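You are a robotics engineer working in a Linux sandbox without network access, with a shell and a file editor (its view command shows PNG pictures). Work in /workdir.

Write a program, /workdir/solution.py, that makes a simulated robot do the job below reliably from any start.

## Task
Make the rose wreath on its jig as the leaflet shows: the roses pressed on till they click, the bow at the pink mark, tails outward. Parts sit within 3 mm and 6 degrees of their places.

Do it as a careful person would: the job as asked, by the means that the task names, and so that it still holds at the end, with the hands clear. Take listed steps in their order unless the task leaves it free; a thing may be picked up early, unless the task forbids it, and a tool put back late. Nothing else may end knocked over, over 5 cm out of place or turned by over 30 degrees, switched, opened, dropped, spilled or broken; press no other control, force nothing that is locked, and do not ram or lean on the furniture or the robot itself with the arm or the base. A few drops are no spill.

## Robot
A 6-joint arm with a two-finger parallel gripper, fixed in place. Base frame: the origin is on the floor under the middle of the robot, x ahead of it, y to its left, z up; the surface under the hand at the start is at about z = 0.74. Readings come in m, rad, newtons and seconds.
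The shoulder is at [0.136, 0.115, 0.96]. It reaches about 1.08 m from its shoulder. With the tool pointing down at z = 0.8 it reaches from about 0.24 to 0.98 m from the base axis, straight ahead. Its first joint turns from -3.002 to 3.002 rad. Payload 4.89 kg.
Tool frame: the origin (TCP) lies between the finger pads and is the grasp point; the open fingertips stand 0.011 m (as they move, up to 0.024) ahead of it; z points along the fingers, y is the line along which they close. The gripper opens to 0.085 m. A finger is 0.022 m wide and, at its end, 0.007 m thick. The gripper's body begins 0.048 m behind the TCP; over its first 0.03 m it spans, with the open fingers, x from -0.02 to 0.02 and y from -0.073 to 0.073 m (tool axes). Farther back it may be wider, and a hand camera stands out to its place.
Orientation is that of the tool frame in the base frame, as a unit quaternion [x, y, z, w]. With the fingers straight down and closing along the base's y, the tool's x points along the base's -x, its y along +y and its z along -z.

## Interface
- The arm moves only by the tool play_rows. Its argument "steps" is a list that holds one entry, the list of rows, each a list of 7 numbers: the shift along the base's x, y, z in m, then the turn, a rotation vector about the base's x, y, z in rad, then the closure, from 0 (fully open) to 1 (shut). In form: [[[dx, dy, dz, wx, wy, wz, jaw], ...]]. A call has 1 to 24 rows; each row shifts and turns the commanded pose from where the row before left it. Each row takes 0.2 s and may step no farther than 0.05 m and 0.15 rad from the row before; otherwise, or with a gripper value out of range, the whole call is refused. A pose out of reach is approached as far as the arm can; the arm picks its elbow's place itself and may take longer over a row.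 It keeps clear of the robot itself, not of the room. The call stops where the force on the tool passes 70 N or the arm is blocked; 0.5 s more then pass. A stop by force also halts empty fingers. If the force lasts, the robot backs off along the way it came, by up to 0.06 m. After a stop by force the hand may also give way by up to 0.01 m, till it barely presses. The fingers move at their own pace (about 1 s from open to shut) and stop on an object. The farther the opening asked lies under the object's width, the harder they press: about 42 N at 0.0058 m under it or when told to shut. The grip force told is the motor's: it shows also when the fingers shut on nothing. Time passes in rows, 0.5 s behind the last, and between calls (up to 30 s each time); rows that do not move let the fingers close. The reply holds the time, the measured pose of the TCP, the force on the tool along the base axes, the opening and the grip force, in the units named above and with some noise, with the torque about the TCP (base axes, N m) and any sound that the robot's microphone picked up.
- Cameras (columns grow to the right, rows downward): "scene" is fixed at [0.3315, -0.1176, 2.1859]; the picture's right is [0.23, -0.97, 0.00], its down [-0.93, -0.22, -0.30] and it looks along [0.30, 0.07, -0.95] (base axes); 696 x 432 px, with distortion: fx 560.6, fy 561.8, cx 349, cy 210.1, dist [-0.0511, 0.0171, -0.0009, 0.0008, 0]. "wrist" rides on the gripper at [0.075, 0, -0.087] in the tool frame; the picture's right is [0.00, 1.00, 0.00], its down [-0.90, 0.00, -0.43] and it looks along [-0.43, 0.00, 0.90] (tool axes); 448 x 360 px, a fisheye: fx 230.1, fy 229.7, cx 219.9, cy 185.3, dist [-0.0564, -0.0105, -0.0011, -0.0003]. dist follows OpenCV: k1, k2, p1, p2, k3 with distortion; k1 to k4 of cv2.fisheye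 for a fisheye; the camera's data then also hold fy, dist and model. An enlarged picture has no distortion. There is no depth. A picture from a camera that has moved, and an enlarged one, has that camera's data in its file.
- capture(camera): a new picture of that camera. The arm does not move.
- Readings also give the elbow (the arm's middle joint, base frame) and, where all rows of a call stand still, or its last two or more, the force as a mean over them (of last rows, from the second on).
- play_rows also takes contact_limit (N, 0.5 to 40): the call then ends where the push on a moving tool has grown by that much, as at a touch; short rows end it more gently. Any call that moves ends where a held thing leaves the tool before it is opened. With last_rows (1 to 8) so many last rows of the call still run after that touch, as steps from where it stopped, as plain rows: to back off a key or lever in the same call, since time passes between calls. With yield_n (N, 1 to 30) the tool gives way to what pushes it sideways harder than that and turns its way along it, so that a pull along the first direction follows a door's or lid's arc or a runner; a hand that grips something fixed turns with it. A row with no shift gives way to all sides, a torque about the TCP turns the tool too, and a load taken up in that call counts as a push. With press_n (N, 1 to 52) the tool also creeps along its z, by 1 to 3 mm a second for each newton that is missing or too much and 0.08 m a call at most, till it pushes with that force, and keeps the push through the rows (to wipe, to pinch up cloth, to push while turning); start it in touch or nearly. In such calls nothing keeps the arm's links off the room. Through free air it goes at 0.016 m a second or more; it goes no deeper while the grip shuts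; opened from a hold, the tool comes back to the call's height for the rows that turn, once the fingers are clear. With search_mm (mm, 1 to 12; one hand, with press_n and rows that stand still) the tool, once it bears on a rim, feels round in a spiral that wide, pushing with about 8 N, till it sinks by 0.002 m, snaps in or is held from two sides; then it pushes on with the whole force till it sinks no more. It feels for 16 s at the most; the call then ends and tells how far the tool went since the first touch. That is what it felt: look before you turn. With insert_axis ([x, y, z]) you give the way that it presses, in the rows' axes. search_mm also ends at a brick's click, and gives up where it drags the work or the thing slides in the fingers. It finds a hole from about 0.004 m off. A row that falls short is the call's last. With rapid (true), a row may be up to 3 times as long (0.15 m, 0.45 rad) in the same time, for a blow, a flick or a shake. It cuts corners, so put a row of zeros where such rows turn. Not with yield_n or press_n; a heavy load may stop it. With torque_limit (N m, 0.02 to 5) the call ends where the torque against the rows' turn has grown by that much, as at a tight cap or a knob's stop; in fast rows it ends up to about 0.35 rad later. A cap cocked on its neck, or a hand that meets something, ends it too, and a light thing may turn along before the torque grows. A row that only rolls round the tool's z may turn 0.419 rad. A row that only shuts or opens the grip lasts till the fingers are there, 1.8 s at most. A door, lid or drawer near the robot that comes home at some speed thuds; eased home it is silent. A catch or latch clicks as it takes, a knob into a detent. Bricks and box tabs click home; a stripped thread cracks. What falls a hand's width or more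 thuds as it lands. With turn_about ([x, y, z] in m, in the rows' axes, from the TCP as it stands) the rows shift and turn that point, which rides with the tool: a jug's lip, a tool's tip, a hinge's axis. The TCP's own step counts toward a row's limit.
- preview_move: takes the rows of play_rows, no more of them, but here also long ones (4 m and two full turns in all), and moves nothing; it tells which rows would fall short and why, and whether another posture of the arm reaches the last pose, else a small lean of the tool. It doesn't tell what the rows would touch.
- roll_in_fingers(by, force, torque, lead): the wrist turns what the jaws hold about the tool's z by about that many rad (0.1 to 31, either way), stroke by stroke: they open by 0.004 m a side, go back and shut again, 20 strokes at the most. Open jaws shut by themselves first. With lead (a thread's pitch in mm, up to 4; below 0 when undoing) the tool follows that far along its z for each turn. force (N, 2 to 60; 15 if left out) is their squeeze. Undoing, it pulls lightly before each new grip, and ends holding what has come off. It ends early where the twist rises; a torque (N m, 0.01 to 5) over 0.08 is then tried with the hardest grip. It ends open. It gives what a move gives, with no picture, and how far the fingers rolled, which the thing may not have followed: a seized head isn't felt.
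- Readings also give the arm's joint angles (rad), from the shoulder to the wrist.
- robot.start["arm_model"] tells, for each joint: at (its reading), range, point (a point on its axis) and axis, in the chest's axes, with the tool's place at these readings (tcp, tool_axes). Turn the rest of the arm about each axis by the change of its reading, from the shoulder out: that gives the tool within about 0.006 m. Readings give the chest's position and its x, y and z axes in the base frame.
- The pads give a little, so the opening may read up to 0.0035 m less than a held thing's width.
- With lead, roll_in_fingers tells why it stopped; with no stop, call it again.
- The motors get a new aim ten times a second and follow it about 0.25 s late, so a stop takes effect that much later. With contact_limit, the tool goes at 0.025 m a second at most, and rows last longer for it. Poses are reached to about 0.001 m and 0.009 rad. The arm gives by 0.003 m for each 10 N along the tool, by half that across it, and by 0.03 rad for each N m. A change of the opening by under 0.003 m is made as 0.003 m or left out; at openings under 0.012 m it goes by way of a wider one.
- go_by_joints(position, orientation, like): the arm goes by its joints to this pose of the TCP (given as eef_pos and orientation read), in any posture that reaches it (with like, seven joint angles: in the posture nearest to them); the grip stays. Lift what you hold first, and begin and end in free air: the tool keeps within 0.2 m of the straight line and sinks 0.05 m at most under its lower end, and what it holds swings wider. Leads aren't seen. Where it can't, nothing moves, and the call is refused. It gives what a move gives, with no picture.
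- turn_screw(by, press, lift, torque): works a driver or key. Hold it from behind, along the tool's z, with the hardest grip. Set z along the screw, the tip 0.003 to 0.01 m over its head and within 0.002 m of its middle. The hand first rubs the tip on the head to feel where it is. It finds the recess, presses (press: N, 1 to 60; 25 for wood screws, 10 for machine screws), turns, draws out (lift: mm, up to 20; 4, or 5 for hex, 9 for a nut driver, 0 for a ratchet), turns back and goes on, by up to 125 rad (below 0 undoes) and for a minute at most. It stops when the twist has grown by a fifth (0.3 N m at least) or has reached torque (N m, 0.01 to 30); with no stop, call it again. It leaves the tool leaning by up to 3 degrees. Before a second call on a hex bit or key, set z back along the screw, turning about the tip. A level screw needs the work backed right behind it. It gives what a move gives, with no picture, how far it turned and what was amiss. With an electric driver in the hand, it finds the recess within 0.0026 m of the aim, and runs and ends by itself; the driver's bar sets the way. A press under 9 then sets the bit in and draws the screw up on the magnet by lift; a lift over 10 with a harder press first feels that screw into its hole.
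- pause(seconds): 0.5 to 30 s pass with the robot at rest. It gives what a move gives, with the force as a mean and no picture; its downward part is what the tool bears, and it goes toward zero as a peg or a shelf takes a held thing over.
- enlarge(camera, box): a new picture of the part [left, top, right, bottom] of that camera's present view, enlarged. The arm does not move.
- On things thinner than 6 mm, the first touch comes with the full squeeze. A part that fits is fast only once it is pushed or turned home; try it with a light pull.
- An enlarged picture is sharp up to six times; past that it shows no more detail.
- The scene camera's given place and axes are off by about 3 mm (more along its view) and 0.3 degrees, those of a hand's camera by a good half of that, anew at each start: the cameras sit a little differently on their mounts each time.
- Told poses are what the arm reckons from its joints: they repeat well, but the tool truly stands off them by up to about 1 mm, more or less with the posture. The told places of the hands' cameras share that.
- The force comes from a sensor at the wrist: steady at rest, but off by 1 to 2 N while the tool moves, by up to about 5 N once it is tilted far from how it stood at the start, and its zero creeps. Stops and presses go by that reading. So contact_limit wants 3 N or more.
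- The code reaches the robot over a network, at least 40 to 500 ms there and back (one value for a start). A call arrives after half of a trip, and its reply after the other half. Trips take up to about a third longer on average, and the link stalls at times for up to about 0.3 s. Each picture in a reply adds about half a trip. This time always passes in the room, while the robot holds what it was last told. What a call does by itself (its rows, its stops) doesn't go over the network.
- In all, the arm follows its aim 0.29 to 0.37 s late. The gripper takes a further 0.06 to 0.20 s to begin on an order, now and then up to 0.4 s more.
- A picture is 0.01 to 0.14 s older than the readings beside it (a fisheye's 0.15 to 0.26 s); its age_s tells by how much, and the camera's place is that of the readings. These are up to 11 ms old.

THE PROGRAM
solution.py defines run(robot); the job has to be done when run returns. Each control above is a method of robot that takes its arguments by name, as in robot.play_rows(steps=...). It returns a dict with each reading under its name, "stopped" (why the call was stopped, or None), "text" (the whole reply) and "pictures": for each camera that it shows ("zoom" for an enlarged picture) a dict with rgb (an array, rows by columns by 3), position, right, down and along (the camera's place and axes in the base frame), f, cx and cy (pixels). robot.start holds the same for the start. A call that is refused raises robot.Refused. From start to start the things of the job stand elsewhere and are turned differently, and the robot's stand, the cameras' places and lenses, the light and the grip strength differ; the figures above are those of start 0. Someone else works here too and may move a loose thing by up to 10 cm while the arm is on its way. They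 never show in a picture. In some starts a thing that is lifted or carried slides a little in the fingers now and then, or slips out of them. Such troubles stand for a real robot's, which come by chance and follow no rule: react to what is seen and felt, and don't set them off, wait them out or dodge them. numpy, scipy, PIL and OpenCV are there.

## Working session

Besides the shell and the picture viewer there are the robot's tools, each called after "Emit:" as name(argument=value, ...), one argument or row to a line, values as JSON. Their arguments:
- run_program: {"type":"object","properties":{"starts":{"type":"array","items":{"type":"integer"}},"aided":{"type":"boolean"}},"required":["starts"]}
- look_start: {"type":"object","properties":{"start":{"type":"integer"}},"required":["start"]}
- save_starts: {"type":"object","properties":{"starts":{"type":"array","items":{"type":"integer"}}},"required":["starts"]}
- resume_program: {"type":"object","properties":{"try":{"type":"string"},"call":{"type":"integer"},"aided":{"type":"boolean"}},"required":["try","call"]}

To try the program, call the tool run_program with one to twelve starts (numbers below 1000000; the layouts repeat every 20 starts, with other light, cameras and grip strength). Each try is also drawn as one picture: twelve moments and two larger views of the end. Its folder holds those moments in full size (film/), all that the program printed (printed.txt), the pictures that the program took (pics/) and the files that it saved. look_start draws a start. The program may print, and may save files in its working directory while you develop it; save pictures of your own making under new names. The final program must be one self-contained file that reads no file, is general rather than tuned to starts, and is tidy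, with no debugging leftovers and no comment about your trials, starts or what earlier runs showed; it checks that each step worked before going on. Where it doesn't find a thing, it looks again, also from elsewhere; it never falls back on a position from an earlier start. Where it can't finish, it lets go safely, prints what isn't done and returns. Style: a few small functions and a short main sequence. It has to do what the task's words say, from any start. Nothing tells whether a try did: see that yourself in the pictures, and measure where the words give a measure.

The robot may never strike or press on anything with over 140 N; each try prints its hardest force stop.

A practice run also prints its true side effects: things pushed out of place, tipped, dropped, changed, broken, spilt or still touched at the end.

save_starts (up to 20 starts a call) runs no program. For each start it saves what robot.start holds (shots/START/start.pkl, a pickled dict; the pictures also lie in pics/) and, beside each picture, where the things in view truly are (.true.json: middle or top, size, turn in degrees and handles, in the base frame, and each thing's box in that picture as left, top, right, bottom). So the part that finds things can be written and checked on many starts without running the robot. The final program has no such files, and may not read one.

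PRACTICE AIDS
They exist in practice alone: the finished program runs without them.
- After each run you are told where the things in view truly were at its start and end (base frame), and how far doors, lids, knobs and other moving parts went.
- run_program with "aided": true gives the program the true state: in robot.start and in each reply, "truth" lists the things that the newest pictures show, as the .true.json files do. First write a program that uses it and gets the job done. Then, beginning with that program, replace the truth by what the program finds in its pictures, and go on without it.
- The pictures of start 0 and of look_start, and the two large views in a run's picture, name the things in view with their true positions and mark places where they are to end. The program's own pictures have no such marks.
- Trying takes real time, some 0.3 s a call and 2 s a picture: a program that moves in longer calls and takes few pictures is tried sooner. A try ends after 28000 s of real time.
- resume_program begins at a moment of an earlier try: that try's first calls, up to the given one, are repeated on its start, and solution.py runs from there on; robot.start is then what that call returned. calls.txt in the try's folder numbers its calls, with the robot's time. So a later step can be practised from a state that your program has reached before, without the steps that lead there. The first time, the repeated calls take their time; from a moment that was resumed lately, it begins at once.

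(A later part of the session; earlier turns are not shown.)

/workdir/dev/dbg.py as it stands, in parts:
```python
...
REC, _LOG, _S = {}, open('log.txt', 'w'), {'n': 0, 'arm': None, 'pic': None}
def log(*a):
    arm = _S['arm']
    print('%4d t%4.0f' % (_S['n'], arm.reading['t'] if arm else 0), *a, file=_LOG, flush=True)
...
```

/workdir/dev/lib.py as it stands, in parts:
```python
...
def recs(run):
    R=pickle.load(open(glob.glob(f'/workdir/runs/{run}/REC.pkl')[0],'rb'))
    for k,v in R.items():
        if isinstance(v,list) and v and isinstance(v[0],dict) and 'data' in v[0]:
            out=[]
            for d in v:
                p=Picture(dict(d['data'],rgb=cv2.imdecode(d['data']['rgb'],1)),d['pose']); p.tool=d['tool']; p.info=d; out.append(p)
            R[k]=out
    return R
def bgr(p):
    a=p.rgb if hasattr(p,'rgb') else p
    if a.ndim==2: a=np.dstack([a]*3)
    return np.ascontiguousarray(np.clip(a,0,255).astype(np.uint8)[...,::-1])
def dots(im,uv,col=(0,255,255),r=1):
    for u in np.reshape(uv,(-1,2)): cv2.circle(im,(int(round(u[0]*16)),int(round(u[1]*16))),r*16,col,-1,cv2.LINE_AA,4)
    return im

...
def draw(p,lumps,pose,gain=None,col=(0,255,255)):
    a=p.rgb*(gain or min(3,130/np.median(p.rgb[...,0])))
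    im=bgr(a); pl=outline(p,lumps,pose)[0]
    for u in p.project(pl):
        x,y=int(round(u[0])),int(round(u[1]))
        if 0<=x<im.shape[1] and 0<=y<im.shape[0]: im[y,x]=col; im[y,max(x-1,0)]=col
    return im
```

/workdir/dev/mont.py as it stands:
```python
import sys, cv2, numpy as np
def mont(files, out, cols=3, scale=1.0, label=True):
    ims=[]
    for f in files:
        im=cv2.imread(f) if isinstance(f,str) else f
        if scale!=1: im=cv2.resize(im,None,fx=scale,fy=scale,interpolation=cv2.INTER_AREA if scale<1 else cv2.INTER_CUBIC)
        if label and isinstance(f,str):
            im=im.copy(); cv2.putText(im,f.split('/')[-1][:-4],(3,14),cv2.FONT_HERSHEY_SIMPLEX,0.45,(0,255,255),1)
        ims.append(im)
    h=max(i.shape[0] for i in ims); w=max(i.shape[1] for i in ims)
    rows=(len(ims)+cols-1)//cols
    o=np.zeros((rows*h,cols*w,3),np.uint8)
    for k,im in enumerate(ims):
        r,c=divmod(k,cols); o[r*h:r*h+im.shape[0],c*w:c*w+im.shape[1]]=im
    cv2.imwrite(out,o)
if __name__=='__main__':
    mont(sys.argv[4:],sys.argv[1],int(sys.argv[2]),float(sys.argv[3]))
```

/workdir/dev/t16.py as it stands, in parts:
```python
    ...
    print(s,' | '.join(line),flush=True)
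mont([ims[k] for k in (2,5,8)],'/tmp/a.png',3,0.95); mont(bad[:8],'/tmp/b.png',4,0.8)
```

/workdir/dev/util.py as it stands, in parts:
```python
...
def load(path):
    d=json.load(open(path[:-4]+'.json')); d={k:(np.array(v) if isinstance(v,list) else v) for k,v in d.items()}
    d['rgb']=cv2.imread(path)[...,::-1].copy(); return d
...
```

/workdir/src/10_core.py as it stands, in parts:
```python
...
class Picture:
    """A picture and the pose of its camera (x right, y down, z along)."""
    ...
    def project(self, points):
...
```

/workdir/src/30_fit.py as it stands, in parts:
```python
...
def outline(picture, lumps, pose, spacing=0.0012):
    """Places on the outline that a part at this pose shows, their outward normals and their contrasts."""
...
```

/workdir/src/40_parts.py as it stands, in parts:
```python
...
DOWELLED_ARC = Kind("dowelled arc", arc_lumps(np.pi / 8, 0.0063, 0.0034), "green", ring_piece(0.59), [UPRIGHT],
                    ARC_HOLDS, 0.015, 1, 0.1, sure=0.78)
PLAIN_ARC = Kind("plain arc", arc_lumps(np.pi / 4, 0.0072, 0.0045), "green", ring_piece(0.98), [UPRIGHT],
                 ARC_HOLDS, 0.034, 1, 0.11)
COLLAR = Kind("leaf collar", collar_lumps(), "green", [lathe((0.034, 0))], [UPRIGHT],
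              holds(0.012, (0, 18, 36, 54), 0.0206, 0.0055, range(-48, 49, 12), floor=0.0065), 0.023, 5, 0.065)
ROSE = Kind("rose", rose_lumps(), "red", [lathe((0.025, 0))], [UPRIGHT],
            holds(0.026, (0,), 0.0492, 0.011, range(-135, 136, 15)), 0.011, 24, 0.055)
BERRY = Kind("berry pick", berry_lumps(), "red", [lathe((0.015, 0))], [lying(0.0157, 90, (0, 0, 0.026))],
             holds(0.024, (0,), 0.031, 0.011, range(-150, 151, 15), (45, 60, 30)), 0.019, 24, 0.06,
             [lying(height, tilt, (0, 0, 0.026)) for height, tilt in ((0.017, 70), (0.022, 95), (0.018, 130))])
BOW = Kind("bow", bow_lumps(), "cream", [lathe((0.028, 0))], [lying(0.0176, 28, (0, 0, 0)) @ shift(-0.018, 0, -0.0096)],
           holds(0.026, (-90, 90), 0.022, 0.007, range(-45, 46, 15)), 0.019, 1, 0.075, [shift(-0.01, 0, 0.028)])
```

```bash
cd /workdir; cut -c1-200 runs/009_start0/log.txt | grep -v "rows {'contact_limit': 6} z [0-9.]* F [^|]*o [0-9.]* $" | sed -n '1,14p;36,200p' | cut -c1-170 | head -150
```

```text
  26 t  49 survey
  34 t  66 match dowelled arc (-250.9 -168.4 739.0) yaw 11 tilt 0 fit 0.99
  34 t  66 plan cost 0.04
  34 t  66 pick dowelled arc direct lean 0 q [-42.  25. 124. 149.  90.  38.]
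  42 t  82   load o 39.1 fit 0.97 -> 0.97 [ 0.2 -0.3 -0.3 -0.1  0.   0. ]
  45 t  87   load o 39.1 fit 0.96 -> 0.96 [ 0.6 -0.1 -0.2  0.  -0.1  0.1]
  48 t  90    rows {'contact_limit': 6} z 781.5 F [ 0.  -0.1  0.2] o 39.1 stopped in row 19: the force on the tool changed by as much as was asked; the commanded pose now
  48 t  94   lowered True [ 0.6 -0.1 -0.3 -0.1 -0.2 -0.1]
  58 t 112 SEATED dowelled arc fit 0.98 [ 1.  -0.  -1.2 -0.1 -0.  -0.1]
  66 t 127 match dowelled arc (-96.9 222.7 738.7) yaw 1 tilt 0 fit 1.00
  66 t 127 plan cost 0.10
  66 t 127 pick dowelled arc direct lean 0 q [  4.  36. 102. 139.  90. -87.]
  79 t 145   load o 39.1 fit 0.97 -> 0.97 [ 0.3 -0.3 -0.4 -0.2 -0.4  0.2]
  82 t 150   load o 39.1 fit 0.98 -> 0.98 [ 0.2 -0.2 -0.3 -0.1  0.2 -0.2]
 175 t 322 pick leaf collar direct lean 1 q [-32.  57.  60. 117.  90. -28.]
 184 t 337   load o 20.8 fit 1.00 -> 1.00 [-0.8 -0.3  0.7 -0.   0.2 -0. ]
 187 t 341   load o 20.8 fit 0.94 -> 0.96 [ 0.  -0.3 -0.1  0.  -0.1 -0.1]
 193 t 351    rows {'contact_limit': 6} z 807.6 F [0.  0.2 1.1] o 20.8 stopped in row 2: the force on the tool changed by as much as was asked; the commanded pose now lie
 193 t 353   lowered True [ 0.5  0.1  0.8 -0.2  0.1 -0.1]
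 203 t 371 SEATED leaf collar fit 0.92 [ 0.1  0.8  1.5 -0.1  0.6  0.4]
 212 t 389 match leaf collar (234.7 309.9 740.9) yaw 72 tilt 0 fit 0.98
 212 t 389 plan cost 1.33
 212 t 389 pick leaf collar STAGE lean 24 q [  8.  71.  40. 135.  93.   8.]
 218 t 400 PRINT Trying again: the fingers have missed the leaf collar.
 230 t 424 match leaf collar (240.0 307.8 741.5) yaw 74 tilt 0 fit 0.98
 230 t 424 plan cost 1.33
 230 t 424 pick leaf collar STAGE lean 24 q [  8.  72.  38. 133.  93.   6.]
 235 t 434 PRINT Trying again: the fingers have missed the leaf collar.
 247 t 457 match leaf collar (242.2 318.1 740.9) yaw 2 tilt 0 fit 0.98
 247 t 457 plan cost 1.34
 247 t 457 pick leaf collar STAGE lean 24 q [  7.  73.  37. 133.  85. -12.]
 256 t 471   load o 20.5 fit 0.94 -> 0.95 [-0.4 -0.6  0.3  0.3  0.3  0.1]
 259 t 480    rows {'contact_limit': 4} z 774.4 F [-0.1 -1.   0.3] o 20.5 stopped in row 13: the force on the tool changed by as much as was asked; the commanded pose now
 271 t 504 match leaf collar (-260.4 30.8 741.6) yaw 27 tilt 1 fit 0.99
 271 t 504 plan cost 0.03
 271 t 504 pick leaf collar direct lean 1 q [-20.  19. 133. 152.  90.   7.]
 281 t 522   load o 20.5 fit 0.99 -> 0.99 [-0.7 -0.1  0.7  0.3 -0.1 -0. ]
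 284 t 526   load o 20.5 fit 0.86 -> 0.86 [ 0.2 -0.3 -0.1 -0.1 -0.4 -0.3]
 286 t 528    rows {'contact_limit': 6} z 806.1 F [0.1 0.5 1.6] o 20.5 stopped in row 24: the force on the tool changed by as much as was asked; the commanded pose now li
 286 t 534   lowered True [ 0.7 -0.2  0.7  0.2  0.   0.2]
 296 t 552 SEATED leaf collar fit 0.91 [0.  0.4 1.1 0.1 0.3 0.5]
 304 t 567 match leaf collar (107.1 200.2 741.3) yaw 47 tilt 1 fit 0.97
 304 t 567 plan cost 0.02
 304 t 567 pick leaf collar direct lean 1 q [  1.  58.  58. 116.  90.   8.]
 314 t 584   load o 20.8 fit 0.89 -> 0.89 [-0.8 -0.3  0.4  0.1  0.   0.2]
 317 t 588   load o 20.8 fit 0.82 -> 0.83 [ 0.5 -0.1  0.1  0.  -0.4 -0.2]
 320 t 595    rows {'contact_limit': 6} z 806.3 F [-0.1  0.7  1.5] o 20.8 stopped in row 2: the force on the tool changed by as much as was asked; the commanded pose now 
 320 t 596   lowered True [ 1.2 -0.2  0.4 -0.1  0.1 -0.1]
 330 t 614 SEATED leaf collar fit 0.88 [ 0.3  0.1  1.7  0.1  0.3 -0.1]
 339 t 633 match leaf collar (156.5 -313.6 741.3) yaw 67 tilt 0 fit 0.95
 339 t 633 plan cost 1.27
 339 t 633 pick leaf collar STAGE lean 12 q [-32.  69.  40. 120.  88.  -9.]
 349 t 649   load o 20.1 fit 0.96 -> 0.98 [ 0.5 -0.1  0.4 -0.3  0.4 -0.3]
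 352 t 657    rows {'contact_limit': 4} z 774.6 F [-0.6  0.4  1.1] o 20.1 stopped in row 12: the force on the tool changed by as much as was asked; the commanded pose now
 364 t 682 match leaf collar (-230.3 -149.9 741.1) yaw 54 tilt 0 fit 0.99
 364 t 682 plan cost 0.02
 364 t 682 pick leaf collar direct lean 0 q [-38.  25. 122. 147.  90.  -2.]
 376 t 700   load o 20.5 fit 0.99 -> 0.99 [-0.6 -0.5  0.3 -0.2  0.1 -0. ]
 379 t 704   load o 20.5 fit 0.76 -> 0.76 [-0.3  0.5 -0.1 -0.   0.  -0. ]
 386 t 710    rows {'contact_limit': 6} z 805.8 F [-0.7  0.4  0.7] o 20.5 stopped in row 24: the force on the tool changed by as much as was asked; the commanded pose now
 386 t 715   lowered True [ 0.6 -0.1  1.  -0.1  0.   0.2]
 396 t 732 SEATED leaf collar fit 0.90 [-0.2  0.1  1.3  0.1  0.3 -0.1]
 405 t 749 match rose (159.5 -420.1 739.0) yaw -1 tilt 1 fit 0.86
 405 t 749 plan cost 1.75
 405 t 749 pick rose STAGE lean 31 q [-42.  72.  41. 137.  70. 144.]
 414 t 767   load o 49.6 fit 0.85 -> 0.87 [-0.  -0.3  0.5 -0.1 -0.1 -0.1]
 418 t 778    rows {'contact_limit': 4} z 776.3 F [0.6 1.7 0.7] o 49.6 stopped in row 14: the force on the tool changed by as much as was asked; the commanded pose now li
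 430 t 801 match rose (-228.7 -150.4 739.3) yaw 7 tilt 1 fit 0.94
 430 t 801 plan cost 0.02
 430 t 801 pick rose direct lean 1 q [-39.  25. 123. 148.  89.  -1.]
 440 t 817   load o 48.4 fit 0.94 -> 0.93 [ 0.4 -0.3 -0.1  0.1  0.3 -0. ]
 443 t 824   load o 48.4 fit 0.90 -> 0.97 [-7.2 -0.1  2.8  0.2 -7.8  0.1]
 446 t 827    rows {'contact_limit': 6} z 833.5 F [-0.3  1.2  1. ] o 48.4 stopped in row 11: the force on the tool changed by as much as was asked; the commanded pose now
 447 t 829    rows {'press_n': 12, 'search_mm': 4, 'insert_axis': [0, 0, -1]} z 821.2 F [-1.  1.  2.] o 48.4 the tool went since the first touch: [0.0041, -0.0013, -0.012
 447 t 840   lowered True [ 4.6 -1.7 -4.6 -0.2 -0.6  0.2]
 457 t 857 SEATED rose fit 0.89 [ 1.5 -0.6  0.   0.9 -0.7  0. ]
 465 t 870 match rose (-244.1 199.4 739.2) yaw 6 tilt 1 fit 0.94
 465 t 870 plan cost 0.01
 465 t 870 pick rose direct lean 1 q [  2.  22. 128. 151.  90.  -4.]
 474 t 885   load o 49.6 fit 0.93 -> 0.99 [ 0.1 -0.6 -0.  -0.3  0.6  0. ]
 477 t 892   load o 49.6 fit 0.92 -> 0.99 [-4.8 -0.1  2.7  0.3 -4.9 -0. ]
 480 t 895    rows {'contact_limit': 6} z 833.6 F [-0.4  0.9  1.6] o 49.6 stopped in row 11: the force on the tool changed by as much as was asked; the commanded pose now
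 481 t 897    rows {'press_n': 12, 'search_mm': 4, 'insert_axis': [0, 0, -1]} z 822.0 F [-0.7  0.9  1.1] o 49.3 the tool went since the first touch: [0.0032, -0.0014, -0.
 481 t 906   lowered True [ 3.3 -1.5 -3.4 -0.2 -0.5  0.3]
 491 t 923 SEATED rose fit 0.91 [ 2.3 -0.5 -0.3  0.4 -1.1  0. ]
 499 t 938 match rose (-203.7 394.3 739.3) yaw -0 tilt 0 fit 0.92
 499 t 938 plan cost 0.02
 499 t 938 pick rose direct lean 0 q [ 22.  33. 106. 139.  90.  -8.]
 508 t 953   load o 49.6 fit 0.98 -> 0.96 [ 0.  -0.2 -0.1 -0.2  0.2  0. ]
 511 t 958   load o 49.6 fit 0.92 -> 0.93 [ 0.2  0.2  0.  -0.2  0.1 -0. ]
 513 t 960    rows {'contact_limit': 6} z 823.5 F [-0.4  0.5  1.5] o 49.6 stopped in row 16: the force on the tool changed by as much as was asked; the commanded pose now
 513 t 964   lowered True [ 0.6  0.3  0.9 -0.3  0.3  0.3]
 514 t 964    rows {'press_n': 25, 'insert_axis': [0, 0, -1]} z 822.1 F [-6.4  1.2 25.2] o 49.6 heard: snap
 524 t 985 SEATED rose fit 0.88 [ 1.3 -0.3 -0.3 -1.1 -0.9  0. ]
 532 t1000 match rose (-226.7 -328.3 739.5) yaw 6 tilt 1 fit 0.88
 532 t1000 plan cost 0.03
 532 t1000 pick rose direct lean 1 q [-52.  33. 107. 141.  89.   2.]
 542 t1017   load o 48.7 fit 0.89 -> 0.91 [ 0.8 -0.1 -0.   0.2  0.7 -0. ]
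 545 t1022   load o 48.7 fit 0.91 -> 0.99 [-4.7  0.2  2.4 -0.9 -4.2  0. ]
 547 t1023    rows {'contact_limit': 6} z 833.2 F [-0.7  0.9  0.5] o 48.7 stopped in row 10: the force on the tool changed by as much as was asked; the commanded pose now
 548 t1026    rows {'press_n': 12, 'search_mm': 4, 'insert_axis': [0, 0, -1]} z 821.5 F [-1.3  1.1  2. ] o 48.7 the tool went since the first touch: [0.0031, -0.0013, -0.
 548 t1035   lowered True [ 3.5 -1.3 -3.1 -0.1 -1.   0.1]
 558 t1051 SEATED rose fit 0.89 [ 1.4 -1.   0.1 -1.1 -1.4  0. ]
 566 t1068 match berry pick (175.4 266.7 748.1) yaw -63 tilt 70 fit 0.82
 566 t1068 plan cost 0.79
 566 t1068 pick berry pick direct lean 28 q [ -4.  72.  33. 101.  62.  51.]
 574 t1079    rows {'contact_limit': 6} z 777.6 F [ 0.3  0.8 -0.2] o 48.7 stopped in row 12: the force on the tool changed by as much as was asked; the commanded pose now
 574 t1082 PRINT Trying again: the fingers can't get round the berry pick.
 586 t1103 match berry pick (175.6 266.8 748.0) yaw -66 tilt 70 fit 0.86
 586 t1103 plan cost 0.78
 586 t1103 pick berry pick direct lean 28 q [ -4.  72.  32. 101.  63.  52.]
 599 t1124   load o 31.9 fit 0.85 -> 0.94 [ 0.8 -0.   0.2 -0.1  0.2  0.4]
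 602 t1132   load o 31.9 fit 0.55 -> 0.66 [-13.1   0.3  11.    0.1 -21.6  -0.1]
 604 t1134    rows {'contact_limit': 6} z 832.3 F [ 0.7 -0.9  0.1] o 31.9 stopped in row 12: the force on the tool changed by as much as was asked; the commanded pose now
 605 t1137    rows {'press_n': 12, 'search_mm': 4, 'insert_axis': [0, 0, -1]} z 824.3 F [ 0.8 -1.1  0.3] o 31.6 the tool went since the first touch: [-0.0056, -0.0003, -0
 605 t1149   lowered False [-5.2 -0.5  5.   0.4  1.3 -1.1]
 608 t1152   load o 31.6 fit 0.53 -> 0.89 [ 14.9   0.  -12.1  -0.4  26.8   0.4]
 611 t1157   load o 31.6 fit 0.33 -> 0.52 [-7.4 -0.4  7.   0.6  5.  -0.8]
 613 t1159    rows {'contact_limit': 6} z 828.8 F [ 2.2 -2.3 -0.3] o 31.6 stopped in row 6: the force on the tool changed by as much as was asked; the commanded pose now 
 614 t1161    rows {'press_n': 12, 'search_mm': 4, 'insert_axis': [0, 0, -1]} z 828.6 F [ 2.6 -3.3  5.5] o 31.6 the tool went since the first touch: [0.0, -0.0002, -0.000
 614 t1178   lowered False [-0.5  0.1 20.3  0.1 -0.3 -0.4]
 617 t1182   load o 31.6 fit 0.64 -> 0.93 [ 8.7  0.2 -9.  -0.6 -4.3  0.9]
 621 t1191   load o 31.6 fit 0.89 -> 0.90 [-0.2  0.1  0.   0.  -0.1 -0.1]
 623 t1193    rows {'contact_limit': 6} z 810.8 F [ 0.4  1.3 -0.3] o 31.6 stopped in row 22: the force on the tool changed by as much as was asked; the commanded pose now
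 623 t1198   lowered True [ 0.3 -0.  -0.4 -0.2  0.2 -0.1]
 633 t1218 SEATED berry pick fit 0.81 [ 0.8 -1.1 -0.1 -2.  -1.3  0. ]
 641 t1234 match berry pick (-0.4 422.4 754.9) yaw -175 tilt 89 fit 0.90
 641 t1234 plan cost 0.73
 641 t1234 pick berry pick direct lean 44 q [  22.   53.  100.  196.  100. -169.]
 654 t1255   load o 32.9 fit 0.85 -> 0.85 [ 0.   0.2  0.2 -0.2  0.2  0.8]
 658 t1264   load o 32.9 fit 0.56 -> 0.56 [ 0.7  0.1  0.1 -0.1  0.1  0.6]
 663 t1269    rows {'contact_limit': 6} z 808.6 F [ 1.5 -1.1  0.1] o 32.9 stopped in row 22: the force on the tool changed by as much as was asked; the commanded pose now
 663 t1274   lowered True [ 0.6 -0.1  0.7 -0.  -0.1 -0.1]
 673 t1293 SEATED berry pick fit 0.83 [ 1.7 -0.4  0.  -0.1 -3.   0.1]
 689 t1326 survey
 698 t1344 match bow (66.1 -439.5 768.1) yaw -162 tilt 2 fit 0.89
 698 t1344 plan cost 0.26
 698 t1344 pick bow direct lean 2 q [-42.  71.  25.  97.  88.  31.]
 708 t1360   load o 22.0 fit 0.80 -> 0.78 [ 0.2 -0.1 -0.3 -0.2  0.   0.1]
 711 t1366   load o 22.0 fit 0.63 -> 0.63 [ 0.6  0.  -0.8  0.1 -0.1  0.1]
 718 t1372    rows {'contact_limit': 6} z 817.2 F [-0.7  0.7  1. ] o 22.0 stopped in row 22: the force on the tool changed by as much as was asked; the commanded pose now
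 718 t1378   lowered True [ 0.3 -0.5  1.1  0.1 -0.1  0.3]
 728 t1395 SEATED bow fit 0.86 [ 0.3 -0.8 -0.   0.4 -1.7  0.1]
 729 t1398 PRINT The wreath is made.
 729 t1398 cpu 63
```

```bash
cd /workdir && cat > dev/lg.sh <<'EOF'
#!/bin/sh
# lg.sh run [from-pattern]
sed -e 's/stopped in row [0-9]*: the force on the tool changed.*/TOUCH/' -e "s/rows {'contact_limit': \([0-9]*\)}/cl\1/" -e "s/, 'insert_axis': \[0, 0, -1\]//" /workdir/runs/$1/log.txt | awk -v p="${2:-.}" '$0~p{f=1} f' | cut -c1-${W:-150}
EOF
chmod +x dev/lg.sh; dev/lg.sh 009_start3 "match berry" | head -24; echo; dev/lg.sh 009_start1 "match berry" | head -60; grep -h "SEATED\|lowered" runs/009_start[13]/log.txt | grep -c False; grep -h "load o" runs/009_start[13]/log.txt | awk '{gsub(/[\[\]]/," "); if ($10*$10+$12*$12>4) print}' | head -30
```

```text
 593 t1144 match berry pick (142.9 348.0 755.2) yaw 50 tilt 88 fit 0.86
 593 t1144 plan cost 2.03
 593 t1144 pick berry pick STAGE lean 2 q [  8.  70.  35. 106.  89. -49.]
 601 t1152    cl6 z 788.9 F [0.6 0.7 1.2] o 49.7 TOUCH
 601 t1154 PRINT Trying again: the fingers can't get round the berry pick.
 614 t1180 match berry pick (143.2 348.0 755.3) yaw 49 tilt 88 fit 0.85
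 614 t1180 plan cost 2.03
 614 t1180 pick berry pick STAGE lean 2 q [  8.  70.  35. 106.  89. -49.]
 621 t1188    cl6 z 789.0 F [1.  0.6 1.4] o 49.3 TOUCH
 621 t1190 PRINT Trying again: the fingers can't get round the berry pick.
 634 t1215 match berry pick (142.9 347.9 755.7) yaw 51 tilt 88 fit 0.86
 634 t1215 plan cost 2.03
 634 t1215 pick berry pick STAGE lean 2 q [  9.  70.  35. 106.  89. -49.]
 638 t1220    cl6 z 788.5 F [0.4 0.8 1.4] o 49.7 TOUCH
 638 t1222 PRINT Trying again: the fingers can't get round the berry pick.
 651 t1247 match berry pick (142.9 348.0 755.3) yaw 52 tilt 88 fit 0.85
 651 t1247 plan cost 2.04
 651 t1247 pick berry pick STAGE lean 2 q [  8.  69.  36. 107.  88. -49.]
 660 t1257    cl6 z 788.5 F [1.7 0.7 1.5] o 49.7 TOUCH
 660 t1259 PRINT Trying again: the fingers can't get round the berry pick.
 673 t1284 match berry pick (143.0 348.0 755.1) yaw 48 tilt 88 fit 0.86
 673 t1284 plan cost 2.03
 673 t1284 pick berry pick STAGE lean 2 q [  9.  70.  35. 106.  89. -49.]
 678 t1290    cl6 z 788.4 F [1.4 0.9 2.2] o 49.7 TOUCH

 481 t 927 match berry pick (15.2 197.3 754.7) yaw 64 tilt 89 fit 0.84
 481 t 927 plan cost 0.61
 481 t 927 pick berry pick direct lean 44 q [ 19.  65.  50.  91. 129. -54.]
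 490 t 939    cl6 z 767.0 F [-2.2 -0.9  3.9] o 48.8 
 494 t 948   load o 32.8 fit 0.87 -> 0.90 [-0.  -0.3  0.3 -0.1  0.2  0.3]
 497 t 956   load o 32.8 fit 0.51 -> 0.58 [ 0.8 -0.4  0.1  0.2 -0.1 -0.7]
 504 t 962    cl6 z 808.7 F [0.5 0.3 1.5] o 32.8 TOUCH
 504 t 968   lowered True [ 0.6 -0.5  1.4 -0.2  0.2  0.1]
 514 t 989 SEATED berry pick fit 0.83 [ 1.2 -0.7 -0.8 -1.  -2.   0.1]
 523 t1010 match berry pick (232.7 362.6 755.2) yaw 80 tilt 88 fit 0.84
 523 t1010 plan cost 1.91
 523 t1010 pick berry pick STAGE lean 48 q [  5.  83.  26. 133.  47. 103.]
 529 t1021    cl6 z 772.2 F [ 0.9  0.8 -2.9] o 49.3 
 533 t1030   load o 31.9 fit 0.77 -> 0.83 [  3.5   0.5  -1.4   0.4 -11.7  -0.4]
 536 t1039    cl4 z 771.8 F [-1.5  1.2 -2. ] o 31.9 TOUCH
 548 t1065 match berry pick (-146.4 357.2 754.7) yaw 165 tilt 89 fit 0.88
 548 t1065 plan cost 0.73
 548 t1065 pick berry pick direct lean 44 q [  29.   46.  120.  207.  108. -160.]
 552 t1073    cl6 z 768.8 F [ 0.  -0.2  2.1] o 49.3 
 556 t1082   load o 32.8 fit 0.94 -> 0.96 [-0.5 -0.2  0.2 -0.1  0.3  0.3]
 560 t1092   load o 32.8 fit 0.60 -> 0.70 [-16.1   0.2  12.9  -0.8 -28.1   0.4]
 564 t1097    cl6 z 832.7 F [ 0.3 -0.3  2.8] o 32.8 TOUCH
 565 t1100    rows {'press_n': 12, 'search_mm': 4} z 824.5 F [ 1.6 -1.8 11.2] o 32.8 the tool went since the first touch: [-0.0023, 0.0032, -0.0082]
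 565 t1117   lowered False [-2.5  3.5  7.9 -0.1 -0.1  1.6]
 568 t1120   load o 32.8 fit 0.47 -> 0.80 [ 17.1  -0.5 -14.2   1.2  34.1  -1. ]
 572 t1131   load o 32.8 fit 0.83 -> 0.84 [ 0.4 -0.  -0.4  0.1  0.3 -0.4]
 574 t1133    cl6 z 822.9 F [ 0.9  1.5 -2.7] o 32.8 TOUCH
 575 t1136    rows {'press_n': 12, 'search_mm': 4} z 820.3 F [-0.2  2.6  4.8] o 32.8 the tool went since the first touch: [-0.0032, 0.0006, -0.0026]
 575 t1153   lowered False [-3.5  0.5 15.8 -0.   0.   0.4]
 578 t1157   load o 32.8 fit 0.68 -> 0.85 [  6.1   0.1 -10.7   0.3  24.1  -0.5]
 578 t1157 PRINT Trying again: the berry pick doesn't go into its place.
 584 t1171    cl4 z 771.0 F [ 0.5  0.6 -0.4] o 32.8 TOUCH
 596 t1196 match berry pick (-185.8 -190.3 755.0) yaw -20 tilt 89 fit 0.88
 596 t1196 plan cost 0.59
 596 t1196 pick berry pick direct lean 44 q [-38.  50.  74.  80.  84.   6.]
 602 t1206    cl6 z 766.3 F [-0.4  1.3 -4.2] o 48.8 
 606 t1215   load o 32.8 fit 0.93 -> 0.95 [ 0.1 -0.   0.5 -0.1  0.2  0.2]
 609 t1222   load o 32.8 fit 0.51 -> 0.61 [-18.7   0.7  16.8  -2.  -21.7   1.3]
 615 t1228    cl6 z 825.8 F [0.4 0.2 2.2] o 32.8 TOUCH
 616 t1232    rows {'press_n': 12, 'search_mm': 4} z 819.6 F [0.8 0.3 3.4] o 32.8 the tool went since the first touch: [-0.0002, -0.0001, -0.0062] | s
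 616 t1236   lowered True [-0.3  0.2  2.7 -0.3  1.2 -0.2]
 626 t1255 SEATED berry pick fit 0.29 [-2.6 -0.6  3.4 -2.3  0.2 -0. ]
 626 t1255 PRINT Trying again: the berry pick doesn't sit in its place.
 642 t1286 survey
 654 t1313 survey
 656 t1317 PRINT Stopped: no berry pick is in sight. Not fitted: berry pick, bow.
 656 t1317 cpu 59
2
 533 t1030   load o 31.9 fit 0.77 -> 0.83    3.5   0.5  -1.4   0.4 -11.7  -0.4 
 560 t1092   load o 32.8 fit 0.60 -> 0.70  -16.1   0.2  12.9  -0.8 -28.1   0.4 
 568 t1120   load o 32.8 fit 0.47 -> 0.80   17.1  -0.5 -14.2   1.2  34.1  -1.  
 578 t1157   load o 32.8 fit 0.68 -> 0.85    6.1   0.1 -10.7   0.3  24.1  -0.5 
 609 t1222   load o 32.8 fit 0.51 -> 0.61  -18.7   0.7  16.8  -2.  -21.7   1.3 
 569 t1087   load o 49.7 fit 0.90 -> 0.98  -6.8  0.4  3.3  0.1 -7.1  0.  
```

```bash
cd /workdir && cat >> dev/lib.py <<'EOF'

KINDS={k.name:k for k in (DOWELLED_ARC,PLAIN_ARC,COLLAR,ROSE,BERRY,BOW)}
def rec(run):
    """REC.pkl of dev/dbg.py"""
    R=pickle.load(open(f'/workdir/runs/{run}/REC.pkl','rb'))
    class Lazy(list):
        def __getitem__(s,i):
            d=list.__getitem__(s,i); p=Picture(dict(d['data'],rgb=cv2.imdecode(d['data']['rgb'],1)),d['pose'],d['tool'],d['opening']); p.info=d; return p
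    R['pics']=Lazy(R['all']); return R
def label(im,text):
    cv2.putText(im,text,(3,14),cv2.FONT_HERSHEY_SIMPLEX,0.45,(255,255,0),1); return im
def showfits(R,sel,out='/tmp/a.png',cols=4,scale=1.0,k=0):
    ims=[]
    for f in R['fits']:
        if sel(f):
            p=R['pics'][f['pics'][k]]; L=KINDS[f['kind']].lumps; im=draw(p,L,f['P'])
            if 'before' in f: dots(im,p.project(outline(p,L,f['before'],0.003)[0]),(255,0,255),0)
            ims.append(label(im,'%d %s %.2f'%(f['n'],f['what'],f['fit'])))
    if out: mont(ims,out,cols,scale)
    return ims
EOF
cat > /tmp/t.py <<'EOF'
exec(open('/workdir/dev/lib.py').read())
R=rec('009_start0')
showfits(R,lambda f:f['what']=='load' and f['n'] in (440,443,477,599,602,608,611,658))
EOF
python /tmp/t.py
```

```text
(no output)
```

View /tmp/a.png

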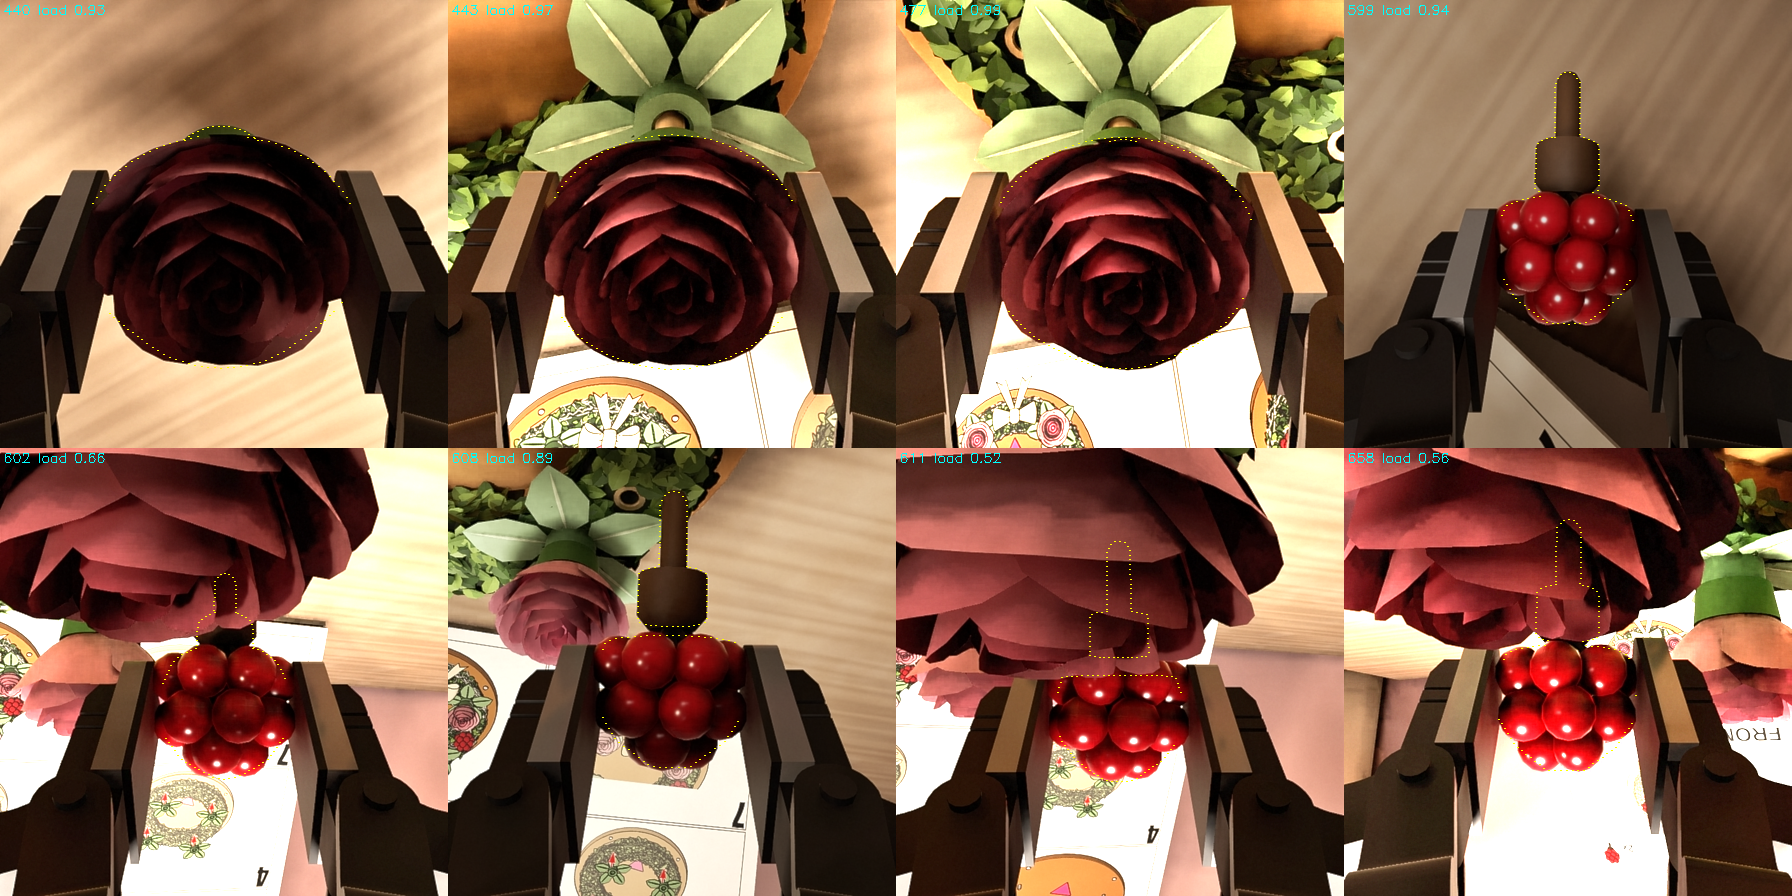

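```bash
cd /workdir && cat > /tmp/t.py <<'EOF'
exec(open('/workdir/dev/lib.py').read())
R=rec('009_start3')
f=[f for f in R['fits'] if f['n']==593][0]
i=f['pics'][0]
ims=[bgr(R['pics'][i-1]),draw(R['pics'][i],BERRY.lumps,f['P']),draw(R['pics'][i+1],BERRY.lumps,f['P']),bgr(R['pics'][i+3])]
mont(ims,'/tmp/a.png',4)
EOF
python /tmp/t.py
```

```text
(no output)
```

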